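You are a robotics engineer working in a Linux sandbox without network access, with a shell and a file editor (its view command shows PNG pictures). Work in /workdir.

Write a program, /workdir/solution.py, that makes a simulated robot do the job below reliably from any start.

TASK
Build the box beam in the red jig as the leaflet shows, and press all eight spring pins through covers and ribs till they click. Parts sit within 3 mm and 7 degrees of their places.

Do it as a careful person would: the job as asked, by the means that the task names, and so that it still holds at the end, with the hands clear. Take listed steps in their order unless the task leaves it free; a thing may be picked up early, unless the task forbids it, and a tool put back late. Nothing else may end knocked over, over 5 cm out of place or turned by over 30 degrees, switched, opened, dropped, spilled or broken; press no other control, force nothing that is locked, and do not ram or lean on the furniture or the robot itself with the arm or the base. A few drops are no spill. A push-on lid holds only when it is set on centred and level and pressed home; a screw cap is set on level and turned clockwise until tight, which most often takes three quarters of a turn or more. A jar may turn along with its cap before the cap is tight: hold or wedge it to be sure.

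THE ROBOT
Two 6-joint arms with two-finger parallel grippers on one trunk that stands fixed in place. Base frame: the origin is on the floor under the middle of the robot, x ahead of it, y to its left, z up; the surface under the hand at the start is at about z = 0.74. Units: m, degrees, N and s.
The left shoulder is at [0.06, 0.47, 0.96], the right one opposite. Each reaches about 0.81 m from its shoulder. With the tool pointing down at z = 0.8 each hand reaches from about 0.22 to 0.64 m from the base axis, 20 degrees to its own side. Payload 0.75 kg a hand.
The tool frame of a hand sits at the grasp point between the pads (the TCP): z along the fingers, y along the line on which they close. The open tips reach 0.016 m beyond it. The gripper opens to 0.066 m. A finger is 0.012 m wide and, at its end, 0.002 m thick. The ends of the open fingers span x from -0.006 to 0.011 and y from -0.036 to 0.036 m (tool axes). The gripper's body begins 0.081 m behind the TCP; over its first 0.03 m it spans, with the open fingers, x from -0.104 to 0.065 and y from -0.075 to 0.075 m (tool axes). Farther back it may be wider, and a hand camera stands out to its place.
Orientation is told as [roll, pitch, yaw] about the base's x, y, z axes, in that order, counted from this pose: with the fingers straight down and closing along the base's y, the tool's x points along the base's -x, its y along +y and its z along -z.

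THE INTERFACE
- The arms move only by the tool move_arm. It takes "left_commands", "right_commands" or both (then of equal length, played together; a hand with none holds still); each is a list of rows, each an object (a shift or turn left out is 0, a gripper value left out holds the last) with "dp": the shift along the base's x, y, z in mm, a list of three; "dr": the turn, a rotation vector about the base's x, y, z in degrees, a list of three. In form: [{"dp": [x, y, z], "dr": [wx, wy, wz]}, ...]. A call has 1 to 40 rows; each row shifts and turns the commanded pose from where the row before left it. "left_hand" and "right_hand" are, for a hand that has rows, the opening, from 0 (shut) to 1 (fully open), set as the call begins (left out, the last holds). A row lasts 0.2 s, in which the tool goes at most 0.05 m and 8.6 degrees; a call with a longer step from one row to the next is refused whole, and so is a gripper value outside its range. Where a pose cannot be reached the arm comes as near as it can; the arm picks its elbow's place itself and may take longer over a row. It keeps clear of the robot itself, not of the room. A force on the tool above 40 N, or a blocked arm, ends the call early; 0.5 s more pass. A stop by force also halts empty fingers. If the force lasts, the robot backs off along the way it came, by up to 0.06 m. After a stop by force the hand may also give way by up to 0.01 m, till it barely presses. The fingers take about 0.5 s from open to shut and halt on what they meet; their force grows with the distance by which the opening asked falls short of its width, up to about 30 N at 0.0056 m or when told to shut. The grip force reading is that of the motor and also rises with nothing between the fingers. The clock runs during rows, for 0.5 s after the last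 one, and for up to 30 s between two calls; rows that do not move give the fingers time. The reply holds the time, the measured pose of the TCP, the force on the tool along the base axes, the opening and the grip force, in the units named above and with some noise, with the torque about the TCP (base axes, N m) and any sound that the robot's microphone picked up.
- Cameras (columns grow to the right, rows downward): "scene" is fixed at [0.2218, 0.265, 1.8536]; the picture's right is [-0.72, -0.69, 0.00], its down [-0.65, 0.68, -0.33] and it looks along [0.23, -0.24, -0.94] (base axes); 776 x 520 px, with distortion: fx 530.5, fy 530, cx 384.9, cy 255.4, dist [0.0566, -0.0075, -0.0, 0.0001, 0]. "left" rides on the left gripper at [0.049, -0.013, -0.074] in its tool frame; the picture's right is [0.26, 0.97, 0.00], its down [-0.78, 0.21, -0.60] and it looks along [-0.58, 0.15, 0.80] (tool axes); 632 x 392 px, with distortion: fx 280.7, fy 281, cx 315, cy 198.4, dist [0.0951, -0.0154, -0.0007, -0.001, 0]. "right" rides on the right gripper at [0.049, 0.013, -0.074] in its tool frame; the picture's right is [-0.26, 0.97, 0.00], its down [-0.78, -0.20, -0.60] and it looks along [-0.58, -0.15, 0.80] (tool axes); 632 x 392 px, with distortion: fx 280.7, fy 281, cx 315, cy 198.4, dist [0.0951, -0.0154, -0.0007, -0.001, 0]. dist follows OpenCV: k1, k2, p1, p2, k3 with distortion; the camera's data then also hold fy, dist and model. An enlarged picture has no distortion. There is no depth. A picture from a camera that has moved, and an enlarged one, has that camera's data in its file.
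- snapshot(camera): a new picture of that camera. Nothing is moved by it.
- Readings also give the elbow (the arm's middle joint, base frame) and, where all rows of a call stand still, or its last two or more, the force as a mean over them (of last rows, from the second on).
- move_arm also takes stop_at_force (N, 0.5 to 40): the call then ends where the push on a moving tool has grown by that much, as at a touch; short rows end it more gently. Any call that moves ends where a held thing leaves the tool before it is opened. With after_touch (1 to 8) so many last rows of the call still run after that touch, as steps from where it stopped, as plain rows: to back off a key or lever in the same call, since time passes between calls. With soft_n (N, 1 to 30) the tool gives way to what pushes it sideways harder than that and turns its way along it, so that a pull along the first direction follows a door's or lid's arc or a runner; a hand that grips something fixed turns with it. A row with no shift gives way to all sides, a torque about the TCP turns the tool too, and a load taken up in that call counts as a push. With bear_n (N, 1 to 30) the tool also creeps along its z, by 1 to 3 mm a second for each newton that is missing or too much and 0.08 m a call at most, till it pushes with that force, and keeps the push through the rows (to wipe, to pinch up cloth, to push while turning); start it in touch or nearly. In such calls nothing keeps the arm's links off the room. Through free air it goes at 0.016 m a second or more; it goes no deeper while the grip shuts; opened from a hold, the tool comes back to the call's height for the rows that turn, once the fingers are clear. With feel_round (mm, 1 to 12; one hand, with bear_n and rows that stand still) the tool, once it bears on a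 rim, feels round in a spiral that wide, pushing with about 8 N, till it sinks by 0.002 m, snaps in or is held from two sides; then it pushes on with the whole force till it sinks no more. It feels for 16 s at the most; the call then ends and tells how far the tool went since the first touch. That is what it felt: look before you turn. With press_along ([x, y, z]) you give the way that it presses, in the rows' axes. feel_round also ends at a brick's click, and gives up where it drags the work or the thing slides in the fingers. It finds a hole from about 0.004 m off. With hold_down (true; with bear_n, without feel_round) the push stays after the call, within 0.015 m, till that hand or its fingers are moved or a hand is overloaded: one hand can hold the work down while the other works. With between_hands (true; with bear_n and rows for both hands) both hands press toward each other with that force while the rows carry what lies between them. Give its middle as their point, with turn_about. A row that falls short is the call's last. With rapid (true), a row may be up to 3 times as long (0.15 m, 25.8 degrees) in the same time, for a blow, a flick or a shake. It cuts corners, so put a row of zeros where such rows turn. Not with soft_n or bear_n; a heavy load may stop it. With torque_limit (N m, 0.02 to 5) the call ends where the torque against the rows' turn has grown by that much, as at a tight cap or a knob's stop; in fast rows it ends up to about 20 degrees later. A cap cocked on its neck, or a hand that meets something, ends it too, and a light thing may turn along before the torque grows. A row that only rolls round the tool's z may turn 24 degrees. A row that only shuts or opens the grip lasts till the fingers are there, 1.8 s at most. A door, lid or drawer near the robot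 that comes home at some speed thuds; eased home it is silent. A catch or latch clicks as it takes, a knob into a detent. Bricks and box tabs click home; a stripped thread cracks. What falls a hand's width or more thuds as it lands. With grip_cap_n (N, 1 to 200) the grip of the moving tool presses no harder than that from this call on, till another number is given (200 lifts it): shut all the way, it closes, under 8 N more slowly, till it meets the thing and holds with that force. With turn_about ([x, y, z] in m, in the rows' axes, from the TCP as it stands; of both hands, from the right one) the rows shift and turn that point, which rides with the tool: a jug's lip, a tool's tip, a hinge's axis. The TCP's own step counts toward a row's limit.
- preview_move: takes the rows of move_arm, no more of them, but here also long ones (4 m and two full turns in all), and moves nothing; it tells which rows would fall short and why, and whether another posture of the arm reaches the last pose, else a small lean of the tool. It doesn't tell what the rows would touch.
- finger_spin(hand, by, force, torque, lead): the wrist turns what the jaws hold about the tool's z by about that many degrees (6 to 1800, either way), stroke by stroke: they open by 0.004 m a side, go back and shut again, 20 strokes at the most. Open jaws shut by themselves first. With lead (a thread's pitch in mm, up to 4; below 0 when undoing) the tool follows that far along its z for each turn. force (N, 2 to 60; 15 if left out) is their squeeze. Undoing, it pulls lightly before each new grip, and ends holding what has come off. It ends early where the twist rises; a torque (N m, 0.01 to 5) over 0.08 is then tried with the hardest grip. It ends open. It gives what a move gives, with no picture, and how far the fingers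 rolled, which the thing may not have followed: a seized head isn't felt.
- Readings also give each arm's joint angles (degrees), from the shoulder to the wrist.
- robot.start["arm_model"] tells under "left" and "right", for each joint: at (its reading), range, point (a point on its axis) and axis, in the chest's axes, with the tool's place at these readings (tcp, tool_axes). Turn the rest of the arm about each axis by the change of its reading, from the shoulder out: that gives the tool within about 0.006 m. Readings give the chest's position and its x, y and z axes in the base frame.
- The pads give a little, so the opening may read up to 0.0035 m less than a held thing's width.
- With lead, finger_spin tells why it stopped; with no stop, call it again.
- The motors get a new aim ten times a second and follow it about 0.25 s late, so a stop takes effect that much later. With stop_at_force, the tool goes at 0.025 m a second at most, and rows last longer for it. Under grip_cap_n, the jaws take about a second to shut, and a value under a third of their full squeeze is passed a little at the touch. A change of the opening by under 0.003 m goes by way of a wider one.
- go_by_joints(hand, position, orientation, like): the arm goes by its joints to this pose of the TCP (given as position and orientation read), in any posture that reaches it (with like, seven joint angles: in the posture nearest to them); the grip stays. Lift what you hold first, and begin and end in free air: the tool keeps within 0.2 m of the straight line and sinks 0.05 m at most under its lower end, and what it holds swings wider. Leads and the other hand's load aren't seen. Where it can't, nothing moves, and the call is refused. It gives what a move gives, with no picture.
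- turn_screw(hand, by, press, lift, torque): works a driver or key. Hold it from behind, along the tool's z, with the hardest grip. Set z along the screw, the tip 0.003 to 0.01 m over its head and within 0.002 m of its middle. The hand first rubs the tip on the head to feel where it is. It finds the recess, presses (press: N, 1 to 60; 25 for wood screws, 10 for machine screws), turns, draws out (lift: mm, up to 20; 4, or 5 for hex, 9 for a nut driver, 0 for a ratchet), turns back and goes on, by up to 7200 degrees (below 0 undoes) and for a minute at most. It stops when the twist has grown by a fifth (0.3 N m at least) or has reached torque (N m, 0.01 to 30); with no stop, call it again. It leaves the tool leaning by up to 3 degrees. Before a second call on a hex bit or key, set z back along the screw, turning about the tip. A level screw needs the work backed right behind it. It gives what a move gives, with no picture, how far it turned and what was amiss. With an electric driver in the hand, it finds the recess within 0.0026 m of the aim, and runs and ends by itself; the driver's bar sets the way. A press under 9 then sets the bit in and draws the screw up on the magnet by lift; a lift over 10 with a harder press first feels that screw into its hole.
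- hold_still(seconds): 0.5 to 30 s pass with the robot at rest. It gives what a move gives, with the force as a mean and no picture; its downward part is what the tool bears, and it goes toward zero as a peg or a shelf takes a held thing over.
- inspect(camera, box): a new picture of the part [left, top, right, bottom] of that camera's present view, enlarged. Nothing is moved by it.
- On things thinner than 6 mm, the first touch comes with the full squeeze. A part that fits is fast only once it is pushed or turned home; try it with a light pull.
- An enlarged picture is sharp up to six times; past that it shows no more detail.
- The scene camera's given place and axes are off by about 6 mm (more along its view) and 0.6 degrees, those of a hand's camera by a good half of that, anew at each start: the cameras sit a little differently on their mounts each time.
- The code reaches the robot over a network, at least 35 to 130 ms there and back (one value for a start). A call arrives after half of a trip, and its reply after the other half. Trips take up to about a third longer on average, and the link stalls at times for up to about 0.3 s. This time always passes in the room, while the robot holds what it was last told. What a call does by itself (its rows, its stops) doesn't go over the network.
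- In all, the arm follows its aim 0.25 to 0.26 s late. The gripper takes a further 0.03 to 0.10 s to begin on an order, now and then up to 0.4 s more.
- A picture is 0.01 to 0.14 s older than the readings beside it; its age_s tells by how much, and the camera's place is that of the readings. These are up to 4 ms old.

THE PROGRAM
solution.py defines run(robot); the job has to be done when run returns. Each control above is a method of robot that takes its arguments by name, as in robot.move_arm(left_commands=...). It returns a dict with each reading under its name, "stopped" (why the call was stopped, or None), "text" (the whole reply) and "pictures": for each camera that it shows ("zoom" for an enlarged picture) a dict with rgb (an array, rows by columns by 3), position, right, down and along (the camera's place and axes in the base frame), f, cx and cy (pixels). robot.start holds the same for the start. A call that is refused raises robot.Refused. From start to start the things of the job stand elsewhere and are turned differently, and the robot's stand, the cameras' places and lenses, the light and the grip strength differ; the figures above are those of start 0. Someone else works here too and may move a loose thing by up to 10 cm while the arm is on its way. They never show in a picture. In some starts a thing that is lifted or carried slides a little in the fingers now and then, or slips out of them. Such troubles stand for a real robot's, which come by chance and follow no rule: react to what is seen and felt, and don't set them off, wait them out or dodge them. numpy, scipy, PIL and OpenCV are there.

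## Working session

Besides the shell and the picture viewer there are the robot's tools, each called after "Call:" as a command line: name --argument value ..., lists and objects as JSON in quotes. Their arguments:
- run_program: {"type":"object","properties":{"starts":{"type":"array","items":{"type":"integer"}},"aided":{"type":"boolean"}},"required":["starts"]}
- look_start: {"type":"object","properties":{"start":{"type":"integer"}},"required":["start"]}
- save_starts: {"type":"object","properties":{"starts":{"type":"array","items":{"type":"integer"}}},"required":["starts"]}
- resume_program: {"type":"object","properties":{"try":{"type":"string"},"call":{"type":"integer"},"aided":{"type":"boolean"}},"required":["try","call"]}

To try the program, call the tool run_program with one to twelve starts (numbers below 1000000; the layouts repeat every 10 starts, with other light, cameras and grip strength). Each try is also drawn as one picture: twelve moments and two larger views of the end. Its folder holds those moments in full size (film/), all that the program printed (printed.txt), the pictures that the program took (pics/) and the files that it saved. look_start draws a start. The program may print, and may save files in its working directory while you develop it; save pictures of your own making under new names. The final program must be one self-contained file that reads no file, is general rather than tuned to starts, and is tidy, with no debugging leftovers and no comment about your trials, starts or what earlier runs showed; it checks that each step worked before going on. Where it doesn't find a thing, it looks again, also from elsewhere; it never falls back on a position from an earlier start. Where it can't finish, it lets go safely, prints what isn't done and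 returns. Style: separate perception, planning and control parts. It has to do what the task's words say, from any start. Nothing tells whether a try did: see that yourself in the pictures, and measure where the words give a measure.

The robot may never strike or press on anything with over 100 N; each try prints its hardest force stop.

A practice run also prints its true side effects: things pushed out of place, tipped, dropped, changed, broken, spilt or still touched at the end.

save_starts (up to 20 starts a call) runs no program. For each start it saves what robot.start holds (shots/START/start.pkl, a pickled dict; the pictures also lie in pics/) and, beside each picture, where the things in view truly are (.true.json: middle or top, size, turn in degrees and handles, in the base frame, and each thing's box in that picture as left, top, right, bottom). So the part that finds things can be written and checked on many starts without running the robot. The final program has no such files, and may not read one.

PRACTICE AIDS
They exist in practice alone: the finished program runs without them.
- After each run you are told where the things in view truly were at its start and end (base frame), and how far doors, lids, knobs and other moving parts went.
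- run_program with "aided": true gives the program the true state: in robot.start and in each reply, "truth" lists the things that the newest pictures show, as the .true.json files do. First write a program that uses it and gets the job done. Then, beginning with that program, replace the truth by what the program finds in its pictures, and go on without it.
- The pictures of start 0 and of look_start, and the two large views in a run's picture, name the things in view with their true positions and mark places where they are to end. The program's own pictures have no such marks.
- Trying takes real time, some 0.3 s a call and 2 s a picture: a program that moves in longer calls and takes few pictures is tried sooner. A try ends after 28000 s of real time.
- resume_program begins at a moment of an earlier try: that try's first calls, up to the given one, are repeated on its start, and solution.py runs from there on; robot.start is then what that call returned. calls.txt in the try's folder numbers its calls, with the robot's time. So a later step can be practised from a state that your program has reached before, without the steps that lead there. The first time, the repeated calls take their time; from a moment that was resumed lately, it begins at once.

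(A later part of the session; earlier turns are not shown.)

```bash
cd /workdir; cat src/f_arm.py; cat src/c2_survey.py
```

```text
# ======================================================================================
# CONTROL: the arms
# ======================================================================================


class Slack:
    """How far each joint trails its aim: a sag by gravity, and a play by friction. Learnt on the way."""

    def __init__(self):
        sag_per_load = [0, -0.217, -0.25, -0.4, -0.45, 0]
        play = [0.16, 0.35, 0.25, 0.12, 0.22, 0.12]
        play_per_load = [0, 0.095, 0.06, 0, 0, 0]
        self.terms = np.column_stack([sag_per_load, play, play_per_load, np.zeros(6), np.zeros(6)])
        self.doubts = np.array([np.diag([b, 0.15, d, 0.2, 0.05]) ** 2
                                for b, d in zip([0, .04, .08, .3, .3, 0], [0, .03, .05, .1, .1, 0])])

    @staticmethod
    def _features(load, sense):
        return np.column_stack([load, sense, sense * np.abs(load), np.ones(6), sense])

    def lag(self, load, sense):
        return (self.terms * self._features(load, sense)).sum(1)

    def forget(self, distance):
        """Far from where they were learnt, the local terms count for less."""
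        self.doubts[:, 3, 3] += min(distance / 200, 1) * 0.15 ** 2 + 0.01 ** 2
        self.doubts[:, 4, 4] += min(distance / 200, 1) * 0.05 ** 2 + 0.01 ** 2

    def learn(self, load, sense, lag, slid, noise):
        """A joint that slid shows its lag; one that stuck shows only that the lag is no smaller."""
        features = self._features(load, sense)
        surprise = lag - self.lag(load, sense)
        for joint in np.flatnonzero(slid | (surprise * sense > 0)):
            lever = self.doubts[joint] @ features[joint]
            gain = lever / (lever @ features[joint] + noise ** 2)
            self.terms[joint] += gain * surprise[joint]
            self.doubts[joint] -= np.outer(gain, lever)


class Setback(Exception):
    """A step did not work out; the message says what was seen or felt."""


class Arm:
    """Moves one arm to true poses, making up for its errors, its sag and its play."""

    def __init__(self, robot, side):
        self.robot, self.side = robot, side
        self.model, self.slack = ArmModel(robot.start, side), Slack()
        self.linkage = self.model.linkage
        self.take(robot.start)
        self.command, self.aim, self.astray = self.read, self.q, True
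        self.opening, self.load, self.parked, self.sounds = FULL_OPENING, None, False, []

    @property
    def tool(self):
        return self.model.tool(self.q)

    @property
    def width(self):
        return 1000 * float(self.reading("grip_width"))

    def holds_something(self):
        return self.width > EMPTY_WIDTH

    def reading(self, name):
        return np.array(self.reply[f"{self.side}_{name}"], float)

    @property
    def payload(self):
        return self.load.kind.weight if self.load else 0.0

    def loads(self, q):
        return self.linkage.loads(q, self.payload)

    def call(self, control, **arguments):
        """Calls one of the robot's controls, and notes what was heard."""
        try:
            reply = getattr(self.robot, control)(**arguments)
        except self.robot.Refused as refusal:
            self.command, self.aim, self.astray = self.read, self.q, True
            raise Setback(f"{control} was refused: {refusal}") from refusal
        self.sounds += re.findall(r"\w+", " ".join(re.findall(r"heard:(.*)", reply["text"])))
        return reply

    def take(self, reply):
        self.reply, self.read = reply, read_pose(reply, self.side)
        self.q = self.linkage.blend(self.reading("joint angles")[USED_JOINTS], self.read)

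    def look(self, box=None):
        """A picture of the hand's camera, placed by the arm's model, in which the fingers count as a screen."""
        reply = self.call("snapshot", camera=self.side) if box is None else self.call("inspect", camera=self.side, box=box)
        picture = reply["pictures"][self.side if box is None else "zoom"]
        self.read = told_camera(picture) @ self.model.told_fingers
        self.q = self.linkage.blend(self.q, self.read)
        view = View(picture, self.model.camera(self.q))
        view.screens = [(fingers_shape(self.width), self.tool)]
        return view

    def anchor(self):
        """Gives the robot an absolute command near the present pose, so that the commanded pose is known."""
        wanted = self.linkage.tool(self.q + self.slack.lag(self.loads(self.q), np.zeros(6)))
        place = wanted[:3, 3].round()
        angles = Rotation.from_matrix(wanted[:3, :3] @ POINTING_DOWN).as_euler("xyz", degrees=True).round()
        self.take(self.call("go_by_joints", hand=self.side, position=(place / 1000).tolist(), orientation=angles.tolist(),
                            like=np.insert(self.q, 2, 0).round(1).tolist()))
        self.command = pose(place, Rotation.from_euler("xyz", angles, degrees=True).as_matrix() @ POINTING_DOWN)
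        self.aim, self.astray = self.linkage.solve(self.command), False

    def send(self, commands, opening=None, **options):
        """Sends the commanded pose through these poses. The robot rounds each row's shift to tenths."""
        rows = []
        for command in commands:
            whole = gap(self.command, command)
            parts = int(max(np.linalg.norm(whole[:3]) / 48, np.linalg.norm(whole[3:]) / 8.3)) + 1
            for _ in range(parts):
                rows.append(np.r_[(whole[:3] / parts).round(1), (whole[3:] / parts).round(2)])
                self.command = nudged(self.command, rows[-1])
        if opening is not None and opening != self.opening:
            self.opening, options[f"{self.side}_hand"] = opening, min(opening / FULL_OPENING, 1.0)
        self.aim, self.parked, before = self.linkage.solve(self.command), False, self.read
        for first in range(0, len(rows), 40):
            listed = [{"dp": row[:3].tolist(), "dr": row[3:].tolist()} for row in rows[first:first + 40]]
            self.take(self.call("move_arm", **{f"{self.side}_commands": listed}, **options))
            trouble = self.reply["stopped"] or ("out of reach" if "out of reach" in self.reply["text"] else None)
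            if trouble:
                self.command, self.aim, self.astray = self.read, self.q, True
                raise Setback(f"the {self.side} arm's move ended early: {trouble}")
        self.slack.forget(np.linalg.norm(gap(before, self.read) * [1, 1, 1, 3, 3, 3]))

    def grip(self, opening, **options):
        self.send([self.command], opening, **options)

    def carried(self, opening=None):
        """The hand and its load, each a (shape, pose in the tool's frame)."""
        hand = [(hand_shape(max(self.width, opening or 0) // 4 * 4 + 4, self.side), np.eye(4))]
        return hand + [(self.load.kind.shape, self.load.in_hand)] if self.load else hand

    def travel(self, goal, room, opening=None):
        """Goes over the things to a tool pose."""
        if self.astray:
            self.anchor()
        self.sweep(plan_path(self.model, self.q, goal, self.carried(opening), room), opening=opening)

    def glide(self, *tools, **options):
        """Goes through tool poses along straight lines."""
        if np.linalg.norm(gap(tools[-1], self.model.tool(self.model.joints(tools[-1])))) > 3:
            raise Setback(f"the {self.side} arm doesn't reach there")
        legs = zip((self.tool,) + tools, tools)
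        self.sweep([q for start, end in legs for q in straight(self.model, start, end, self.q)], **options)

    def miss(self, goal, point):
        """The way from a point of the tool to where it would be in the goal pose."""
        return carry(goal, point) - carry(self.tool, point)

    def height(self, goal, point):
        return -self.miss(goal, point)[2]

    def step_to(self, goal, point, height, free=True):
        """A fine step down, which takes a point of the tool to a height over its place in the goal pose."""
        shift = self.miss(goal, point) + height * Z
        shift[:2] *= 0.8 * (np.linalg.norm(shift[:2]) > 0.3)
        self.nudge(shift, free)

    def lower(self, goal, point, heights, leeway, complaint):
        """Goes down by way of some heights over the goal pose, and complains if the tool stays behind."""
        for height in heights:
            self.step_to(goal, point, height, free=False)
            if self.height(goal, point) > height + leeway:
                raise Setback(f"{complaint}, {self.height(goal, point):.0f} mm short")

    def line_up(self, goal, point, height, within):
        """Comes down till a point of the tool is at a height over its place in the goal pose, and in line with it."""
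        for _ in range(4):
            self.glide(shifted(goal, (height + 18) * Z), shifted(goal, (height + 9) * Z))
            self.step_to(goal, point, height + 4)
            self.step_to(goal, point, height)
            if np.linalg.norm(self.miss(goal, point)[:2]) < within:
                break

    def press(self, force):
        """Pushes down with about this force (N), by aims that give each joint its share of it."""
        sinking = np.linalg.solve(self.linkage.jacobian(self.q), np.r_[-Z, 0, 0, 0])
        sense = np.clip(sinking / 0.04, -1, 1) * (force > 0)
        aim = self.q + self.slack.lag(self.linkage.loads(self.q, self.payload - force), sense)
        self.send([self.linkage.tool(step) for step in np.linspace(self.aim, aim, 4)[1:]])

    def park(self, room):
        """Swings the arm out to its side, clear of the work and of the scene camera's view."""
        if not self.parked:
            outward = 1 if self.side == "left" else -1
            self.travel(pose(self.linkage.shoulder + (70, 250 * outward, 60), about_z(75 * outward) @ POINTING_DOWN), room)
            self.parked = True

    def sweep(self, path, free=True, **options):
        """Takes the joints through the path's angles, to within a millimetre or two at the tool."""
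        begin = passed = self.q
        aims, sense = [self.aim], np.zeros(6)
        for q in self.model.spare_shoulder(self.q, path, self.payload):
            moving = np.abs(q - passed) > 0.03
            turned = moving & (np.sign(q - passed) != sense)
            sense, begin = np.where(turned, np.sign(q - passed), sense), np.where(turned, passed, begin)
            if turned.any():
                aims.append(np.where(moving, passed + self.slack.lag(self.loads(passed), sense), aims[-1]))
            aims.append(np.where(moving, q + self.slack.lag(self.loads(q), sense), aims[-1]))
            passed = np.where(moving, q, passed)
        self.send([self.linkage.tool(aim) for aim in paced(np.clip(aims, *self.linkage.limits.T))], **options)
        if free:
            self.slack.learn(self.loads(self.q), sense, self.aim - self.q, (self.q - begin) * sense > 0.2, 0.2)

    def nudge(self, shift, free=True, **options):
        """Shifts the tool finely. The command isn't turned, since small turns make the wrist jitter."""
        shift = self.linkage.tool(self.model.joints(shifted(self.tool, shift)))[:3, 3] - self.linkage.tool(self.q)[:3, 3]
        length = np.linalg.norm(shift)
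        parts = [1 - rest / length for rest in (22, 12, 6, 2.2) if rest < length - 1.5] + [1]
        q, aim, command, commands, sense = self.q, self.aim, self.command, [], np.zeros(6)
        begin, start = self.q, self.linkage.tool(self.q)[:3, 3]
        for part in parts:
            load = self.loads(q)
            upper = np.maximum(self.slack.lag(load, np.ones(6)), aim - q)
            lower = np.minimum(self.slack.lag(load, -np.ones(6)), aim - q)
            moves, steers = self.linkage.jacobian(q)[:3], np.linalg.inv(self.linkage.jacobian(aim))[:, :3]
            wanted = start + part * shift - self.linkage.tool(q)[:3, 3]
            step = wanted.copy()
            for _ in range(40):
                lag = aim + steers @ step - q
                step += 0.6 * (wanted - moves @ (lag - np.clip(lag, lower, upper)))
                step = wanted + np.clip(step - wanted, [-5, -5, -22], [5, 5, 22])
            if part == 1 and np.linalg.norm(step) < 2:
                commands.append(shifted(command, step + 2.2 * Z))
            command = shifted(command, step)
            commands.append(command)
            aim = self.linkage.solve(command)
            slid = aim - q - np.clip(aim - q, lower, upper)
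            turned = (np.abs(slid) > 0.01) & (np.sign(slid) != sense)
            sense, begin = np.where(turned, np.sign(slid), sense), np.where(turned, q, begin)
            q = q + slid
        self.send(commands, **options)
        if free:
            sense = np.where(np.abs(self.q - begin) > 0.1, np.sign(self.q - begin), sense)
            self.slack.learn(self.loads(self.q), sense, self.aim - self.q, (self.q - begin) * sense > 0.1, 0.06)


def top_view(views, low, high, grain):
    """Pictures from one viewpoint, joined into one that looks straight down on a patch of the table."""
    eye = views[0].camera[:3, 3]
    size = np.ceil((np.asarray(high) - low) / grain).astype(int)
    picture = {"f": (eye[2] - TABLE) / grain, "cx": (eye[0] - low[0]) / grain, "cy": (high[1] - eye[1]) / grain,
               "rgb": np.zeros((size[1], size[0], 3), np.uint8)}
    top = View(picture, pose(eye, np.diag([1.0, -1.0, -1.0])))
    top.seen = np.zeros(size[::-1], bool)
    for view in views:
        warp = view.lens() @ view.camera[:3, :3].T @ top.camera[:3, :3] @ np.linalg.inv(top.lens())
        inside = np.pad(np.ones(view.size[::-1] - 6, np.uint8), 3)
        part, inside = (cv2.warpPerspective(image, warp, size, flags=way | cv2.WARP_INVERSE_MAP)
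                        for image, way in ((view.rgb, cv2.INTER_CUBIC), (inside, cv2.INTER_NEAREST)))
        top.rgb[inside > 0] = part[inside > 0]
        top.seen |= inside > 0
    return top


def colour_masks(view):
    """Where the picture has each of the things' colours, once the table's colour is taken as grey."""
    rgb = cv2.GaussianBlur(view.rgb, (0, 0), 1.0).astype(np.float32)
    samples = rgb[::8, ::8][view.seen[::8, ::8]]
    dull = samples[(np.ptp(samples, axis=1) < 0.3 * samples.max(1)) & (samples.max(1) > 60)]
    table = np.median(dull if len(dull) > 50 else samples, axis=0)
    balanced = rgb * np.sqrt(table.mean() / table).astype(np.float32)
    hue, saturation, value = cv2.split(cv2.cvtColor(balanced, cv2.COLOR_RGB2HSV))
    value /= table.mean()
    masks = {
        "red": ((hue < 12) | (hue > 345)) & (saturation > 0.45) & (value > 0.5),
        "orange": (hue > 13) & (hue < 36) & (saturation > 0.5) & (value > 0.3),
        "gold": (hue > 38) & (hue < 70) & (saturation > np.where(value > 1.4, 0.08, 0.22)) & (value > 0.3),
        "blue": (hue > 200) & (hue < 235) & (saturation > 0.33) & (value > 0.4),
        "white": (saturation < 0.2) & (value > 1.3),
    }
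    ground = cv2.resize(cv2.medianBlur(cv2.resize((value * 80).clip(0, 255).astype(np.uint8), None, fx=0.06, fy=0.06), 21),
                        view.size) / np.float32(80)
    marked = (np.abs(value - ground) > 0.2) & (saturation < 0.3)
    masks["plain"] = cv2.morphologyEx(marked.astype(np.uint8), cv2.MORPH_CLOSE, np.ones((9, 9))) > 0
    masks["dark"] = (value < 0.82 * ground) & (saturation < 0.4)
    return {name: mask & view.seen for name, mask in masks.items()}


def silhouette(view, shape, at, size=None, origin=0, shrink=1):
    image = np.zeros(view.size[::-1] if size is None else size[::-1], np.uint8)
    for solid in shape.solids:
        corners = (view.project(carry(at, solid)) - origin) / shrink
        cv2.fillConvexPoly(image, cv2.convexHull(np.rint(8 * corners).clip(-1e6, 1e6).astype(np.int32)), 1, shift=3)
    return image


def outline_matches(view, mask, kind, pixel, reach, rests):
    """Resting poses near a pixel whose silhouettes cover the mask best, as (overlap, pose), the best first."""
    place = view.on_level(pixel, TABLE + 8) - 8 * Z
    scale = view.f / np.linalg.norm(place - view.camera[:3, 3])
    radius = max(np.linalg.norm(carry(rest, kind.shape.corners()), axis=1).max() for rest in rests) * scale * 1.3
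    shrink = max(1.0, radius / 50)
    half, spare = int(radius / shrink) + 4, int(reach * scale / shrink) + 1
    origin = view.project(place) - half * shrink
    warp = np.c_[shrink * np.eye(2), origin - spare * shrink]
    patch = cv2.warpAffine(mask.astype(np.uint8), warp, (2 * (half + spare),) * 2,
                           flags=cv2.INTER_NEAREST | cv2.WARP_INVERSE_MAP).astype(np.float32)
    matches = []
    for rest in rests:
        upright = len(kind.twins) > 1 and abs(rest[2, 2]) > 0.99
        for yaw in range(0, 180 if upright else 360, 6 if radius > 100 * scale else 12):
            at = level_pose(place, yaw) @ rest
            inside = silhouette(view, kind.shape, at, (2 * half, 2 * half), origin, shrink).astype(np.float32)
            rim = cv2.dilate(inside, np.ones((7, 7))) - inside
            _, overlap, _, best = cv2.minMaxLoc(cv2.matchTemplate(patch, inside - 0.7 * rim, cv2.TM_CCORR))
            moved = view.on_level(view.project(place) + (np.array(best) - spare) * shrink, TABLE)
            matches.append((overlap / max(inside.sum(), 1), shifted(at, moved - place)))
    return sorted(matches, key=lambda match: -match[0])


def lay_pin(eye, at, things):
    """A pin seen in this pose from the eye, as it would lie on the table and on the jig or the beam under it."""
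    along = np.array([0, 4, 9, PIN_SHOULDER, 18, 24, 30, 35.4, PIN_COLLAR, PIN_LENGTH]) - 25
    radii = np.array([0.7, 2.1, 2.1, 6, 6, 6, 6, 7, 7, 3.5])
    middle, heading, slopes = carry(at, 25 * Z), unit(at[:3, 2] * [1, 1, 0]), np.radians(np.arange(-30, 31, 1.5))[:, None]
    for _ in range(2):
        places = middle[:2] + along[:, None] * heading[:2]
        ground = np.max([np.full(len(along), TABLE)] + [shape.heights(there, places) for shape, there in things], axis=0)
        ground = np.where(ground > ground.min() + 13, ground.min(), ground)
        heights = (ground + radii * np.cos(slopes) - along * np.sin(slopes)).max(1)
        middle = middle + (eye - middle) * (heights.min() - middle[2]) / (eye[2] - middle[2])
    axis = heading * np.cos(slopes[heights.argmin()]) + Z * np.sin(slopes[heights.argmin()])
    level = np.cross(Z, heading)
    return pose(middle - 25 * axis, np.c_[np.cross(level, axis), level, axis])


def resting_doubt(kind, at, shift, yaw):
    """Doubt about a thing on the table. A pin may lean on something, so its height and slope are less sure."""
    if kind is not PIN:
        return doubt((shift, shift, 1.0), (0.5, 0.5, yaw))
    leaning = abs(PIN.middle(at)[2] - TABLE - 6.3) > 1.2
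    return doubt((shift, shift, 1 + 2 * leaning), (2 + 6 * leaning, 2 + 6 * leaning, yaw), lever=-22 * at[:3, 2])


def best_resting_fit(view, mask, kind, pixel, reach, rests, screens):
    """The best fit of a thing that rests near a pixel, trying the poses whose silhouettes match; None if none does."""
    guesses, fits = [], []
    for overlap, guess in outline_matches(view, mask, kind, pixel, reach, rests):
        if overlap < 0.2 or len(guesses) >= 2 + 2 * (len(rests) > 1):
            break
        if all(np.linalg.norm(gap(guess, other)[3:]) > 25 for _, other in guesses):
            guesses.append((overlap, guess))
            if kind is PIN:
                guesses.append((overlap, guess @ pose((0, 0, 51), turn(180 * X))))
    for overlap, guess in guesses:
        guess = lay_pin(view.camera[:3, 3], guess, screens) if kind is PIN else guess
        part = view.round_about(kind.shape, guess, 25)
        fits.append(fit_shape([part], kind.shape, guess, resting_doubt(kind, guess, 4, 7), screens, 3))
        fits[-1].merit += 0.25 * overlap
    return max(fits, key=lambda fit: fit.merit, default=None)


def find_resting(view, mask, kind, rests=None, screens=()):
    """All things of a kind that rest on the table where the mask shows their colour, as fits, the best first."""
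    rests, mask, fits = rests or kind.rests, mask.copy(), []
    middle = view.on_level(view.size / 2, TABLE)
    area = silhouette(view, kind.shape, pose(middle) @ rests[0]).sum()
    scale = view.f / np.linalg.norm(middle - view.camera[:3, 3])
    for _ in range(3 * kind.count + 8):
        _, labels, stats, centres = cv2.connectedComponentsWithStats(mask.astype(np.uint8))
        sizes = stats[1:, cv2.CC_STAT_AREA] / area
        if not (sizes > 0.15).any():
            break
        blob = 1 + np.argmin(np.where(sizes > 0.15, np.abs(np.log(sizes)), np.inf))
        fit = best_resting_fit(view, mask, kind, centres[blob], min(stats[blob, 2:4].max() / scale / 2, 150), rests, screens)
        spent = labels == blob
        if fit and fit.support > 0.3:
            fits.append(fit)
            covered = cv2.dilate(silhouette(view, kind.shape, fit.at), np.ones((7, 7))) > 0
            spent = covered if (covered & spent).sum() > 0.05 * area else spent
        mask &= ~spent
    fits.sort(key=lambda fit: -fit.merit)
    return [fit for k, fit in enumerate(fits) if not any(kind.overlap(fit.at, other.at) for other in fits[:k])]


def find_leaflet(view, masks):
    _, labels, stats, _ = cv2.connectedComponentsWithStats(masks["white"].astype(np.uint8))
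    for blob in 1 + np.argsort(-stats[1:, cv2.CC_STAT_AREA])[:3]:
        places = view.on_level(np.argwhere(labels == blob)[::5, ::-1], TABLE)
        foot = places[places[:, 0] < places[:, 0].min() + 70]
        if np.ptp(foot[:, 1]) > 300 and foot[:, 0].min() > 500:
            guess = pose((foot[:, 0].min() + 10, (foot[:, 1].min() + foot[:, 1].max()) / 2, TABLE))
            return fit_shape([view], LEAFLET.shape, guess, doubt((12, 15, 1), (0.5, 2, 5))).at
    return None


def find_table_edge(view):
    """The x of the table's near edge in a top view: the farthest line that runs along most of the picture."""
    across = cv2.dilate(np.abs(view.slopes()[0]).max(2), np.ones((1, 13), np.uint8))
    rows = view.size[1]
    strength = np.percentile(across[rows // 5:-rows // 5], 30, axis=0)
    places = view.on_level(np.c_[np.arange(view.size[0]), np.full(view.size[0], rows / 2)], TABLE)[:, 0]
    return max(places[(strength > 0.9) & (places < 380)], default=290.0)
```

```bash
cd /workdir; cat src/c1_fitting.py; cat dev/tail.py dev/t2.py dev/ck.py dev/ed.py; cat /tmp/r3.py; cat dev/brief.sh dev/part.sh
```

```text
# ======================================================================================
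# PERCEPTION: pictures, and shapes fitted to their edges
# ======================================================================================


class View:
    """A picture without distortion, with its camera's pose (x right, y down, z along the view)."""

    DIRECTIONS = 8

    def __init__(self, picture, camera=None):
        self.f, self.middle = picture["f"], np.array([picture["cx"], picture["cy"]])
        self.rgb = picture["rgb"]
        if "dist" in picture:
            lens = np.array([[self.f, 0, picture["cx"]], [0, picture["fy"], picture["cy"]], [0, 0, 1]])
            plain = np.array([[self.f, 0, picture["cx"]], [0, self.f, picture["cy"]], [0, 0, 1]])
            maps = cv2.initUndistortRectifyMap(lens, np.array(picture["dist"]), None, plain,
                                               self.rgb.shape[1::-1], cv2.CV_32FC1)
            self.rgb = cv2.remap(self.rgb, *maps, cv2.INTER_LINEAR, borderMode=cv2.BORDER_REPLICATE)
        self.size = np.array(self.rgb.shape[1::-1])
        self.camera = told_camera(picture) if camera is None else camera
        self.screens, self.seen = [], np.ones(self.size[::-1], bool)
        self._slopes, self._maps = None, {}

    def lens(self):
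        return np.array([[self.f, 0, self.middle[0]], [0, self.f, self.middle[1]], [0, 0, 1]])

    def round_about(self, shape, at, margin):
        """The part of the picture that shows a shape, with a margin in pixels."""
        pixels = self.project(carry(at, shape.corners()))
        low = np.clip(pixels.min(0) - margin, 0, self.size - 32).astype(int)
        high = np.clip(pixels.max(0) + margin, low + 32, self.size).astype(int)
        part = View({"f": self.f, "cx": self.middle[0] - low[0], "cy": self.middle[1] - low[1],
                     "rgb": self.rgb[low[1]:high[1], low[0]:high[0]]}, self.camera)
        part.screens = self.screens
        return part

    def box_round(self, shape, at, zoom):
        """The box of an enlarged picture that has a shape in its middle."""
        pixels = self.project(carry(at, shape.corners())).clip(0, self.size)
        size = self.size * np.clip(((np.ptp(pixels, axis=0) + 30) / self.size).max(), 1 / zoom, 1)
        corner = np.clip((pixels.min(0) + pixels.max(0) - size) / 2, 0, self.size - size)
        return np.r_[corner, corner + size].astype(int).tolist()

    def project(self, points):
        local = carry(inverse(self.camera), points)
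        return self.middle + self.f * local[..., :2] / np.maximum(local[..., 2:], 1.0)

    def shows(self, pixels, border=3):
        return ((pixels > border) & (pixels < self.size - 1 - border)).all(-1)

    def on_level(self, pixels, height):
        """Where the rays of these pixels meet a level plane."""
        flat = (np.asarray(pixels, float) - self.middle) / self.f
        rays = np.concatenate([flat, np.ones_like(flat[..., :1])], -1) @ self.camera[:3, :3].T
        return self.camera[:3, 3] + rays * (height - self.camera[2, 3]) / np.minimum(rays[..., 2:], -1e-3)

    def hidden(self, points, screens, margin):
        """Which points lie behind one of the screens, each a (shape, pose)."""
        out = np.zeros(len(points), bool)
        for shape, at in screens:
            back = inverse(at)
            rest = np.flatnonzero(~out)
            out[rest] = shape.hides(carry(back, points[rest]), carry(back, self.camera[:3, 3]), margin)
        return out

    def slopes(self):
        """Slopes of the colours' logarithms along columns and rows, in units of the picture's grain."""
        if self._slopes is None:
            level = cv2.GaussianBlur(np.log(self.rgb.astype(np.float32) + 30), (0, 0), 0.8)
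            pair = [cv2.Sobel(level, -1, 1, 0) / 8, cv2.Sobel(level, -1, 0, 1) / 8]
            grain = np.median(np.sqrt((pair[0][::3, ::3] ** 2 + pair[1][::3, ::3] ** 2).sum(-1)))
            self._slopes = [s / max(4 * float(grain), 0.02) for s in pair]
        return self._slopes

    def edge_maps(self, shrink):
        """For each direction, how much of an edge lies near each cell of shrink x shrink pixels."""
        if shrink not in self._maps:
            gx, gy = self.slopes()
            xx, xy, yy = (cv2.transform(a, np.ones((1, 3), np.float32)) for a in (gx * gx, gx * gy, gy * gy))
            strength = np.sqrt(xx + yy)
            strength = np.maximum(strength - 0.3, 0) / (strength + 1)
            bins = np.rint(np.arctan2(2 * xy, xx - yy) / (2 * np.pi) * self.DIRECTIONS).astype(int) % self.DIRECTIONS
            cell = np.ones((shrink, shrink), np.uint8)
            maps = [cv2.dilate(strength * (bins == k), cell)[shrink // 2::shrink, shrink // 2::shrink]
                    for k in range(self.DIRECTIONS)]
            maps = [np.maximum(maps[k], 0.6 * np.maximum(maps[k - 1], maps[(k + 1) % self.DIRECTIONS]))
                    for k in range(self.DIRECTIONS)]
            self._maps[shrink] = np.array([cv2.GaussianBlur(np.pad(m, 1), (0, 0), 0.7) for m in maps])
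        return self._maps[shrink]


def told_camera(picture):
    axes = np.column_stack([picture["right"], picture["down"], picture["along"]])
    return pose(1000 * np.asarray(picture["position"]), Rotation.from_matrix(axes).as_matrix())


class Trace:
    """Points on those edges of a shape that one view sees when the shape has about the given pose."""

    def __init__(self, view, shape, at, screens=(), count=350):
        self.view = view
        edges = shape.edges_from(carry(inverse(at), view.camera[:3, 3]))
        ends = carry(at, edges)
        depth = np.maximum(((ends - view.camera[:3, 3]) @ view.camera[:3, 2]).mean(1), 30)
        pixels = view.project(ends)
        length = np.minimum(np.linalg.norm(pixels[:, 1] - pixels[:, 0], axis=1),
                            np.linalg.norm(edges[:, 1] - edges[:, 0], axis=1) * view.f / depth * 1.5)
        spacing = np.clip(length.sum() / (4 * count), 3.0, 9.0)
        many = np.where(length > 0.8, np.ceil(length / spacing), 0).astype(int)
        edge = np.repeat(np.arange(len(edges)), many)
        part = (np.arange(len(edge)) - np.repeat(np.cumsum(many) - many, many) + 0.5) / many[edge]
        along = edges[edge, 1] - edges[edge, 0]
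        points = edges[edge, 0] + part[:, None] * along
        world = carry(at, points)
        keep = np.flatnonzero(view.shows(view.project(world)) & ((world - view.camera[:3, 3]) @ view.camera[:3, 2] > 20))
        keep = keep[~view.hidden(world[keep], view.screens, 1.0)]
        keep = keep[~view.hidden(world[keep], [(shape, at)], -0.12)]
        keep = keep[~view.hidden(world[keep], screens, -0.12)]
        self.points, self.along = points[keep], along[keep] / np.linalg.norm(along[keep], axis=1, keepdims=True)
        self.weight = (length / np.maximum(many, 1) / spacing)[edge[keep]]
        self.weight /= np.maximum(self._overlaps(at, spacing) @ self.weight, 1)

    def _overlaps(self, at, spacing):
        """How far each two points stand for the same piece of line in the picture."""
        pixels, normal = (a.astype(np.float32) for a in self.linearise(at)[:2])
        across, along = (np.abs(way @ pixels.T - (way * pixels).sum(1)[:, None]) for way in (normal, normal[:, ::-1] * [1, -1]))
        return np.maximum(1 - along / spacing, 0) * (across < 1.5) * (np.abs(normal @ normal.T) > 0.9)

    def linearise(self, at):
        """Pixels, edge normals, and the pixels' change with a nudge of the pose."""
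        camera = self.view.camera
        arm = self.points @ at[:3, :3].T
        local = (arm + at[:3, 3] - camera[:3, 3]) @ camera[:3, :3]
        flat = local[:, :2] / local[:, 2:]
        by_shift = (camera[:3, :2].T[None] - flat[:, :, None] * camera[:3, 2]) * (self.view.f / local[:, 2, None, None])
        by_turn = np.cross(arm[:, None], by_shift) * (np.pi / 180)
        tangent = np.einsum("nij,nj->ni", by_shift, self.along @ at[:3, :3].T)
        normal = tangent[:, ::-1] * [1, -1] / np.maximum(np.linalg.norm(tangent, axis=1, keepdims=True), 1e-9)
        return self.view.middle + self.view.f * flat, normal, np.concatenate([by_shift, by_turn], 2)

    def match(self, pixels, normal, reach):
        """For each point the offset along its normal to the likeliest edge within reach, and its strength."""
        half = int(np.ceil(2 * reach)) + 1
        offsets = np.arange(-half, half + 1, dtype=np.float32)
        probes = (pixels[:, None] + offsets[:, None] * normal[:, None]).astype(np.float32)
        gx, gy = (cv2.remap(s, probes, None, cv2.INTER_LINEAR) for s in self.view.slopes())
        nx, ny = (normal[:, k, None, None].astype(np.float32) for k in (0, 1))
        across = np.sqrt(((gx * nx + gy * ny) ** 2).sum(-1))
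        clean = np.maximum(across - 1.5 * np.sqrt(((gy * nx - gx * ny) ** 2).sum(-1)), 0)[:, 1:-1]
        before, here, after = across[:, :-2], across[:, 1:-1], across[:, 2:]
        strength = np.where((here >= before) & (here > after), clean / (clean + 1), 0)
        best = (strength * np.exp(-0.5 * (offsets[1:-1] / reach) ** 2)).argmax(1)
        pick = (np.arange(len(best)), best)
        bend = np.minimum(before[pick] - 2 * here[pick] + after[pick], -1e-6)
        return offsets[1:-1][best] + np.clip(0.5 * (before[pick] - after[pick]) / bend, -0.5, 0.5), strength[pick]


class Fit:
    """A fitted pose, its covariance, and the share of its edges (0 to 1) that the pictures bear out.

    Its firmness is that share for the direction of shift that is borne out least.
    """

    def __init__(self, at, spread, support=0.0, firmness=0.0, points=0):
        self.at, self.spread, self.support, self.firmness, self.points = at, spread, support, firmness, points
        self.merit = (2 * support + firmness) / 3

    def shows(self, kind):
        return self.support > kind.clarity and self.firmness > 0.72 * kind.clarity

    def differs_from(self, other):
        away = gap(other.at, self.at)
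        return away @ np.linalg.solve(self.spread + other.spread, away) > 9


def doubt(shift, turns, axes=None, lever=(0, 0, 0)):
    """Covariance of a nudge from standard deviations along and about some axes. The lever leads from pivot to origin."""
    both = np.kron(np.eye(2), np.eye(3) if axes is None else axes[:3, :3])
    both[:3, 3:] = np.cross(both[3:, 3:].T, lever).T * (np.pi / 180)
    return both @ np.diag(np.r_[np.broadcast_to(shift, 3), np.broadcast_to(turns, 3)] ** 2.0) @ both.T


def refine(traces, at, guess, spread, reaches):
    """Pulls the traced edges onto the pictures' edges, within ever smaller reaches (pixels)."""
    prior = np.linalg.inv(spread)
    for reach in reaches:
        normal_matrix, pull = prior.copy(), prior @ gap(at, guess)
        found, total = np.zeros((3, 3)), 0.5 * np.eye(3)
        for trace in traces:
            pixels, normal, change = trace.linearise(at)
            offset, strength = trace.match(pixels, normal, reach)
            rows = np.einsum("ni,nij->nj", normal, change)
            weight = trace.weight * strength / (1 + (offset / (0.7 * reach)) ** 2) * (0.25 / max(1.0, reach / 1.5))
            normal_matrix += (rows.T * weight) @ rows
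            pull += rows.T @ (weight * offset)
            shifts = rows[:, :3] / np.maximum(np.linalg.norm(rows[:, :3], axis=1, keepdims=True), 1e-9)
            found += (shifts.T * trace.weight * strength * np.exp(-0.5 * (offset / 1.2) ** 2)) @ shifts
            total += (shifts.T * trace.weight) @ shifts
        at = nudged(at, np.linalg.solve(normal_matrix, pull))
    support, spare = np.trace(found) / np.trace(total), 0.01 * np.trace(total) * np.eye(3)
    firmness = np.linalg.eigvals(np.linalg.solve(total + spare, found + support * (spare + 0.5 * np.eye(3)))).real.min()
    return Fit(at, np.linalg.inv(normal_matrix), support, firmness, np.trace(total))


def likely_nudges(traces, at, spread, many):
    """Searches the doubt round a pose from coarse to fine; gives the best distinct nudges."""
    random = np.random.default_rng(1)
    root = np.linalg.cholesky(spread)
    probes = []
    for trace in traces:
        pixels, normal, change = trace.linearise(at)
        some = random.permutation(len(pixels))[:220]
        bins = np.rint(np.arctan2(normal[some, 1], normal[some, 0]) / np.pi * View.DIRECTIONS).astype(int)
        probes.append((trace.view, pixels[some].astype(np.float32), bins % View.DIRECTIONS,
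                       (change[some] @ root).astype(np.float32), trace.weight[some] * len(pixels) / len(some)))
    moves = np.concatenate([p[3].reshape(-1, 6) for p in probes])
    gains, modes = np.linalg.eigh(2 * moves.T.astype(float) @ moves / len(moves))
    gains = np.sqrt(np.maximum(gains, 1e-9))

    def scores(draws, shrink):
        total = np.zeros(len(draws))
        for view, pixels, bins, change, weight in probes:
            maps = view.edge_maps(shrink)
            cells = (pixels[:, :, None] + change @ draws.T.astype(np.float32)) / shrink + 1
            column = np.clip(cells[:, 0], 0, maps.shape[2] - 1).astype(np.int32)
            row = np.clip(cells[:, 1], 0, maps.shape[1] - 1).astype(np.int32)
            total += weight @ maps.ravel()[(bins[:, None] * maps.shape[1] + row) * maps.shape[2] + column]
        return total / sum(p[4].sum() for p in probes) * (1 - 0.006 * (draws ** 2).sum(1))

    def distinct(draws, score, apart, most):
        places, chosen = draws @ modes * gains, []
        score = score.copy()
        while len(chosen) < most and score.max() > -1e8:
            chosen.append(score.argmax())
            score[np.linalg.norm(places - places[chosen[-1]], axis=1) < apart] = -1e9
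        return draws[chosen]

    shrink = next((s for s in (2, 4, 8) if np.prod(np.maximum(3 * gains / s, 1)) < 12000), 16)
    draws = np.vstack([np.zeros(6), 1.2 * random.standard_normal((4000, 6))])
    for _ in range(2):
        best = distinct(draws, scores(draws, shrink), 1.5 * shrink, 24)
        jitter = random.standard_normal((len(best), 50, 6)) * np.minimum(0.6 * shrink / gains, 0.6)
        draws = np.vstack([best, (best[:, None] + jitter @ modes.T).reshape(-1, 6)])
    while shrink > 2:
        shrink //= 2
        best = distinct(draws, scores(draws, shrink), 2.0 * shrink, 16)
        jitter = random.standard_normal((len(best), 70, 6)) * np.minimum(0.7 * shrink / gains, 0.5)
        draws = np.vstack([best, (best[:, None] + jitter @ modes.T).reshape(-1, 6)])
    return distinct(draws, scores(draws, shrink), 3.0, many) @ root.T


def fit_shape(views, shape, guess, spread, screens=(), tries=6):
    """The pose near the guess in which the shape's edges agree best with the views."""

    def traces_at(at):
        return [t for t in (Trace(view, shape, at, screens) for view in views) if len(t.points) >= 12]

    def merit(fit):
        away = gap(guess, fit.at)
        return fit.merit * (1 - 0.004 * away @ np.linalg.solve(spread, away))

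    traces = traces_at(guess)
    if not traces:
        return Fit(guess, spread)
    fits = [refine(traces, nudged(guess, step), guess, spread, (3, 2, 1.5, 1.2))
            for step in likely_nudges(traces, guess, spread, tries)]
    finals = []
    for fit in sorted(fits, key=merit, reverse=True)[:2]:
        traces = traces_at(fit.at)
        if traces:
            finals.append(refine(traces, fit.at, guess, spread, (2.5, 2, 1.5, 1.2, 1.0)))
    return max(finals, key=merit) if finals else Fit(guess, spread)


def likeliest_fit(views, kind, guess, spreads, screens=()):
    """Fits with ever wider doubts. A wider fit counts only if the views bear it out clearly better."""
    fits = []
    for spread in spreads:
        fits.append(fit_shape(views, kind.shape, guess, spread, screens))
        top = max(fits, key=lambda fit: fit.merit)
        if len(fits) > 1 and top.merit > 0.5:
            break
    return next(fit for fit in fits if fit.merit > top.merit - (0.09 if fit.shows(kind) and not fit.differs_from(top) else 0.04))
# ---------------- development only ----------------
import pickle,time,traceback,sys,os,io
np.set_printoptions(precision=2,suppress=True,linewidth=170)
class Spy:
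    def __init__(s,robot,n=0): s._r=robot; s.n=n; s.start=robot.start; s.Refused=robot.Refused; s.last=robot.start; s.truth=None
    def __getattr__(s,name):
        f=getattr(s._r,name)
        def call(**k):
            r=f(**k); s.n+=1; s.last=r if 'time' in r else s.last
            if r.get('truth'): s.truth=r['truth']
            extra=[l for l in r['text'].splitlines() if 'stops so far' not in l and any(w in l.lower() for w in ('heard','sound','click','thud','stop','short','felt','sank'))]
            if extra: print('   [%d] %s: %s'%(s.n,name,' / '.join(extra)[:400]))
            return r
        return call
G=globals(); SPY=[None]; QUIET=[True]; KEEP=[False]; VIEWS=[]
NAMED={k:v for k,v in G.items() if isinstance(v,(Kind,type))}
NAMED.update({k+'.shape':v.shape for k,v in list(NAMED.items()) if isinstance(v,Kind)}); NAMED.update({'goal%d'%i:g for i,g in enumerate(GOALS)})
IDS={id(v):k for k,v in NAMED.items()}
class P(pickle.Pickler):
    def persistent_id(s,o): return 'robot' if o is SPY[0] else IDS.get(id(o))
class U(pickle.Unpickler):
    def persistent_load(s,k): return SPY[0] if k=='robot' else NAMED[k]
def checkpoint(job,k):
    for a in job.bench.arms: a.reply={x:v for x,v in a.reply.items() if x!='pictures'}
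    P(open('ck_%d.pkl'%SPY[0].n,'wb')).dump((job,k)); print('=== checkpoint call %d (goal %s) t=%.0f cpu=%.0f'%(SPY[0].n,k,SPY[0].last['time'],time.process_time()))
def overlay(view,items,scale=1,img=None):
    im=cv2.resize(view.rgb[:,:,::-1],None,fx=scale,fy=scale,interpolation=cv2.INTER_CUBIC).copy() if img is None else img
    for shape,at,*rest in items:
        t=Trace(view,shape,at,rest[0] if rest else (),count=2000)
        if not len(t.points): continue
        px,n,_=t.linearise(at); off,st=t.match(px,n,1.5)
        for p,o,s in zip(px,off,st):
            c=(0,255,0) if s>0.3 and abs(o)<1.3 else (0,0,255)
            q=((p+0.5)*scale-0.5).round().astype(int); im[q[1],q[0]]=c
            if scale>1: im[q[1]:q[1]+2,q[0]:q[0]+2]=c
    return im
_fit=fit_shape; _lik=likeliest_fit; IM={}; HOLD=[]
def f1(v): return '['+' '.join('%.1f'%x for x in v)+']'
def draw(view,shape,at,screens):
    n=SPY[0].n
    if view.size[0]<800:
        IM[n]=overlay(view,[(shape,at,screens)],2,IM.get(n)); cv2.imwrite('v%03d.jpg'%n,IM[n],[1,80])
        for m in [m for m in IM if m!=n]: del IM[m]
def keep(who,name,views,shape,guess,spread,screens,at):
    if KEEP[0]: P(open('fits.pkl','ab')).dump((SPY[0].n,who,name,[(cv2.imencode('.jpg',v.rgb,[1,97])[1],v.f,v.middle,v.camera,v.screens) for v in views],shape,guess,spread,screens,at))
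def true_off(kind,at):
    T=[1000*np.array(t['centre']) for t in (SPY[0].truth or []) if kind.name in t['name'] and 'centre' in t]
    if not T: return ''
    d=min((kind.middle(at)-t for t in T),key=np.linalg.norm)
    return ' TRUE'+f1(d) if np.linalg.norm(d)<40 else ''
def likeliest_fit(views,kind,guess,spreads,screens=()):
    HOLD.clear(); fit=_lik(views,kind,guess,spreads,screens); who=sys._getframe(1).f_code.co_name
    print('   [%d] %s #%d %s d %s%s'%(SPY[0].n,who.replace('check_',''),HOLD.index(fit),' '.join('%.2f/%.2f'%(f.support,f.firmness) for f in HOLD),f1(gap(guess,fit.at)),true_off(kind,fit.at)))
    draw(views[-1],kind.shape,fit.at,screens); keep(who,kind.name,views,kind.shape,guess,spreads,screens,fit.at)
    return fit
def fit_shape(views,shape,guess,spread,screens=(),tries=6):
    fit=_fit(views,shape,guess,spread,screens,tries); who=sys._getframe(1).f_code.co_name
    if who=='<genexpr>' or who=='<listcomp>': who=sys._getframe(2).f_code.co_name
    if who=='likeliest_fit': HOLD.append(fit)
    elif not QUIET[0] and who!='best_resting_fit':
        name=IDS.get(id(shape),'beam').split('.')[0]
        print('   [%d] %s %.2f/%.2f n%d d %s%s'%(SPY[0].n,who,fit.support,fit.firmness,fit.points,f1(gap(guess,fit.at)),true_off(G[name],fit.at) if name in G else ''))
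        draw(views[0],shape,fit.at,screens); keep(who,name,views,shape,guess,spread,screens,fit.at)
    return fit
def trace(cls,name,say):
    f=getattr(cls,name)
    def g(s,*a,**k):
        r=f(s,*a,**k)
        if not QUIET[0]: print(say(s,r,*a,**k))
        return r
    setattr(cls,name,g)
def before(cls,name,say):
    f=getattr(cls,name)
    def g(s,*a,**k):
        print(say(s,*a,**k)); return f(s,*a,**k)
    setattr(cls,name,g)
def tilt(t): return 't%.0f%s'%(angle_between(t[:3,2],-Z),'H' if t[2,0]>0 else 'L')
trace(Arm,'step_to',lambda s,r,goal,point,height,free=True,**k:'   [%d] step h%.0f %s rot %.1f'%(SPY[0].n,height,f1(-s.miss(goal,point)),np.linalg.norm(gap(goal,s.tool)[3:])))
trace(Arm,'glide',lambda s,r,*t,**k:'   [%d] glide %s'%(SPY[0].n,f1(gap(t[-1],s.tool))))
trace(Arm,'grip',lambda s,r,o,**k:'   [%d] grip %s -> %.1f force %.1f'%(SPY[0].n,o,s.width,s.reading('grasp_force')))
before(Hands,'pick_up',lambda s,th,m:'PICK %s %s by %s %s o%s w%s sk%s cost %.1f final %s'%(th.kind.name,th.kind.middle(th.at).round(),m.side,tilt(th.at@m.approach),m.opening,m.grasp.width,m.twist,m.cost,m.final))
before(Hands,'set_down',lambda s,a,d:'SET DOWN %s %s'%(d[:3,3].round(),tilt(d@inverse(a.load.in_hand))))
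before(Hands,'hand_over',lambda s,a,m:'HAND OVER %s %s %s'%(m.destination[:3,3].round(),tilt(m.destination@inverse(a.load.in_hand)),tilt(m.destination@m.taker.approach)))
before(Hands,'build_in',lambda s,a,g,d:'BUILD IN %s %s by %s %s bend %.0f'%(g.kind.name,g.in_channel[:3,3],a.side,tilt(d@inverse(a.load.in_hand)),a.model.joints(d@inverse(a.load.in_hand))[2]-a.linkage.crook))
_send=Arm.send
def send(s,commands,*a,**k):
    q0,aim0,c0=s.q.copy(),s.aim.copy(),s.command.copy()
    try: return _send(s,commands,*a,**k)
    finally:
        pickle.dump(dict(n=SPY[0].n,side=s.side,who=sys._getframe(1).f_code.co_name,q0=q0,aim0=aim0,c0=c0,commands=np.array(commands),c1=s.command,aim=s.aim,q=s.q,payload=s.payload,astray=s.astray,free=sys._getframe(1).f_locals.get('free',True),
                         F=s.reading('ft_force'),M=s.reading('moment'),terms=s.slack.terms.copy(),raw=s.reading('joint angles')),open('moves.pkl','ab')) if KEEP[0] else 0
Arm.send=send
def resumed(robot):
    """resume_program: the checkpoint is named in /workdir/dev/resume.txt"""
    if robot.start['time']<1: return None
    path=open('/workdir/dev/resume.txt').read().strip(); SPY[0].n=int(path.split('_')[-1][:-4])
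    return U(open(path,'rb')).load()
trace(Bench,'survey',lambda s,r:'SURVEY '+' '.join('%s%s%s'%(t.kind.name[:3],t.kind.middle(t.at).round().astype(int),'LOST' if t.state=='lost' else '') for t in s.things if t.state in('loose','lost')))
trace(Arm,'press',lambda s,r,f:'   [%d] press %d at %s F %s w %.1f'%(SPY[0].n,f,f1(s.tool[:3,3]),f1(s.reading('ft_force')),s.width))
before(Hands,'push',lambda s,th,p:'PUSH %s %s by %s %s way %s'%(th.kind.name,th.kind.middle(th.at).round(),p.side,tilt(th.at@p.approach),p.way.round()))
before(Hands,'discard',lambda s,a:'DISCARD %s'%a.load.kind.name)
before(Hands,'press_home',lambda s,th,d:'PRESS HOME %s'%f1(gap(d,th.at)))
trace(Bench,'look_at',lambda s,r,t,*a:'   [%d] look_at %s %s'%(SPY[0].n,t.round(),'none' if r is None else 'from %s'%(r.camera[:3,3]-t).round()))
_search=Bench.search
def search(s):
    if s.of(None,'lost'): print('SEARCH',[t.kind.name for t in s.of(None,'lost')])
    return _search(s)
Bench.search=search
_setback=Setback.__init__
def sb(s,*a): print('!! [%d] %s'%(SPY[0].n,str(a[0])[:150])); _setback(s,*a)
Setback.__init__=sb
SETBACKS_PER_GOAL=7; KEEP[0]=True
def run(robot):
    SPY[0]=spy=Spy(robot); t0=time.time()
    try:
        job,k0=resumed(robot) or (None,0)
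        if job is None:
            job=Job(spy); job.bench.take_stock(); print(' '.join('%s%s%s'%(t.kind.name[:3],t.kind.middle(t.at).round().astype(int),'LOST' if t.state=='lost' else '') for t in job.bench.things)); checkpoint(job,0)
        QUIET[0]=False
        for k in range(k0,18):
            if not job.fill(GOALS[k]): break
            checkpoint(job,k+1)
        job.leave()
        print('RESULT',18-len(job.open_goals()),'calls',spy.n,'real %.0f'%(time.time()-t0))
    except Exception: traceback.print_exc(file=sys.stdout)
    finally: print('\n'*3000)
from vis import *
exec(open('/workdir/dev/tail.py').read())
SPY[0]=object()
def ck(path): return U(open('/workdir/runs/'+path,'rb')).load()[0]
def fits(run):
    f=open('/workdir/runs/%s/fits.pkl'%run,'rb'); out=[]
    while True:
        try: n,who,name,vs,shape,guess,spread,screens,at=U(f).load()
        except EOFError: return out
        views=[]
        for png,fo,mid,cam,scr in vs:
            v=View(dict(f=fo,cx=mid[0],cy=mid[1],rgb=cv2.imdecode(png,1)),cam); v.screens=scr; views.append(v)
        out.append(dict(n=n,who=who,name=name,view=v,views=views,shape=shape,guess=guess,spread=spread,screens=screens,at=at))
def sub(path, old, new, count=1):
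    path='/workdir/'+path if not path.startswith('/') else path
    s=open(path).read(); assert s.count(old)==count or (count==0 and old in s),(path,old,s.count(old)); open(path,'w').write(s.replace(old,new))
import sys; sys.path.insert(0,'/workdir/dev'); sys.path.insert(0,'/tmp')
from r2 import *
for k in map(int,sys.argv[1:]):
    b=quick(k); C=b.of(JIG)[0].at@pose((0,0,10)); models=[a.model for a in b.arms]
    fixed=[(t.kind.shape,t.at) for t in b.things if t.state=='fixed']+[(PLATFORM,np.eye(4))]
    for th in b.things:
        if th.state!='loose' or th.kind is not PIN: continue
        room=Room(fixed)
        if taking_cost(models,th.kind,th.at,room,6)<5: continue
        at=th.at; s='%d %s %s'%(k,th.kind.middle(at).round(),how(models,PIN,at,room))
        for _ in range(3):
            t0=time.time(); p=freeing_push(models,th.kind,at,room,b.table_edge)
            if p is None: s+=' | push None %.1fs'%(time.time()-t0); break
            s+=' | push c%.1f'%p.cost+' %s t%.0f h%.0f way %s move %s turn %.0f %.1fs -> %s'%(p.side,angle_between((at@p.approach)[:3,2],-Z),carry(at@p.approach,hand_shape(0,'left').corners())[:,2].min()-740,p.way[:2].round(),(th.kind.middle(p.outcome)-th.kind.middle(at))[:2].round(),gap(at,p.outcome)[5],time.time()-t0,how(models,PIN,p.outcome,room))
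            at=p.outcome
            if taking_cost(models,PIN,at,room,6)<5: break
        print(s,flush=True)
#!/bin/bash
# brief.sh [run]: setbacks and results
cd /workdir/runs; d=${1:-$(ls -d [0-9]* | tail -1)}; for x in ${d%%_*}*; do echo "## $x"; awk '/^=== checkpoint/{g=$6} /^!!|^RESULT|^DISCARD|^PUSH|^PRESS HOME|^SEARCH|thud|Error|^  File/{print "g" g, $0}' $x/printed.txt | sed 's/  */ /g; s/\[ /[/g; s/; the commanded.*//; s/(the readings.*//' | cut -c1-170; done
#!/bin/bash
# part.sh run from to : log lines between two call numbers
awk -v a=$2 -v b=$3 '{ if (match($0,/\[[0-9]+\] /) && RSTART<6) n=substr($0,RSTART+1,RLENGTH-3)+0; if (n>=a && n<=b && NF) print }' /workdir/runs/$1/printed.txt | sed 's/  */ /g; s/\[ /[/g; s/-0\.0/0/g; s/ 0\.0/ 0/g' | cut -c1-${4:-170}
```

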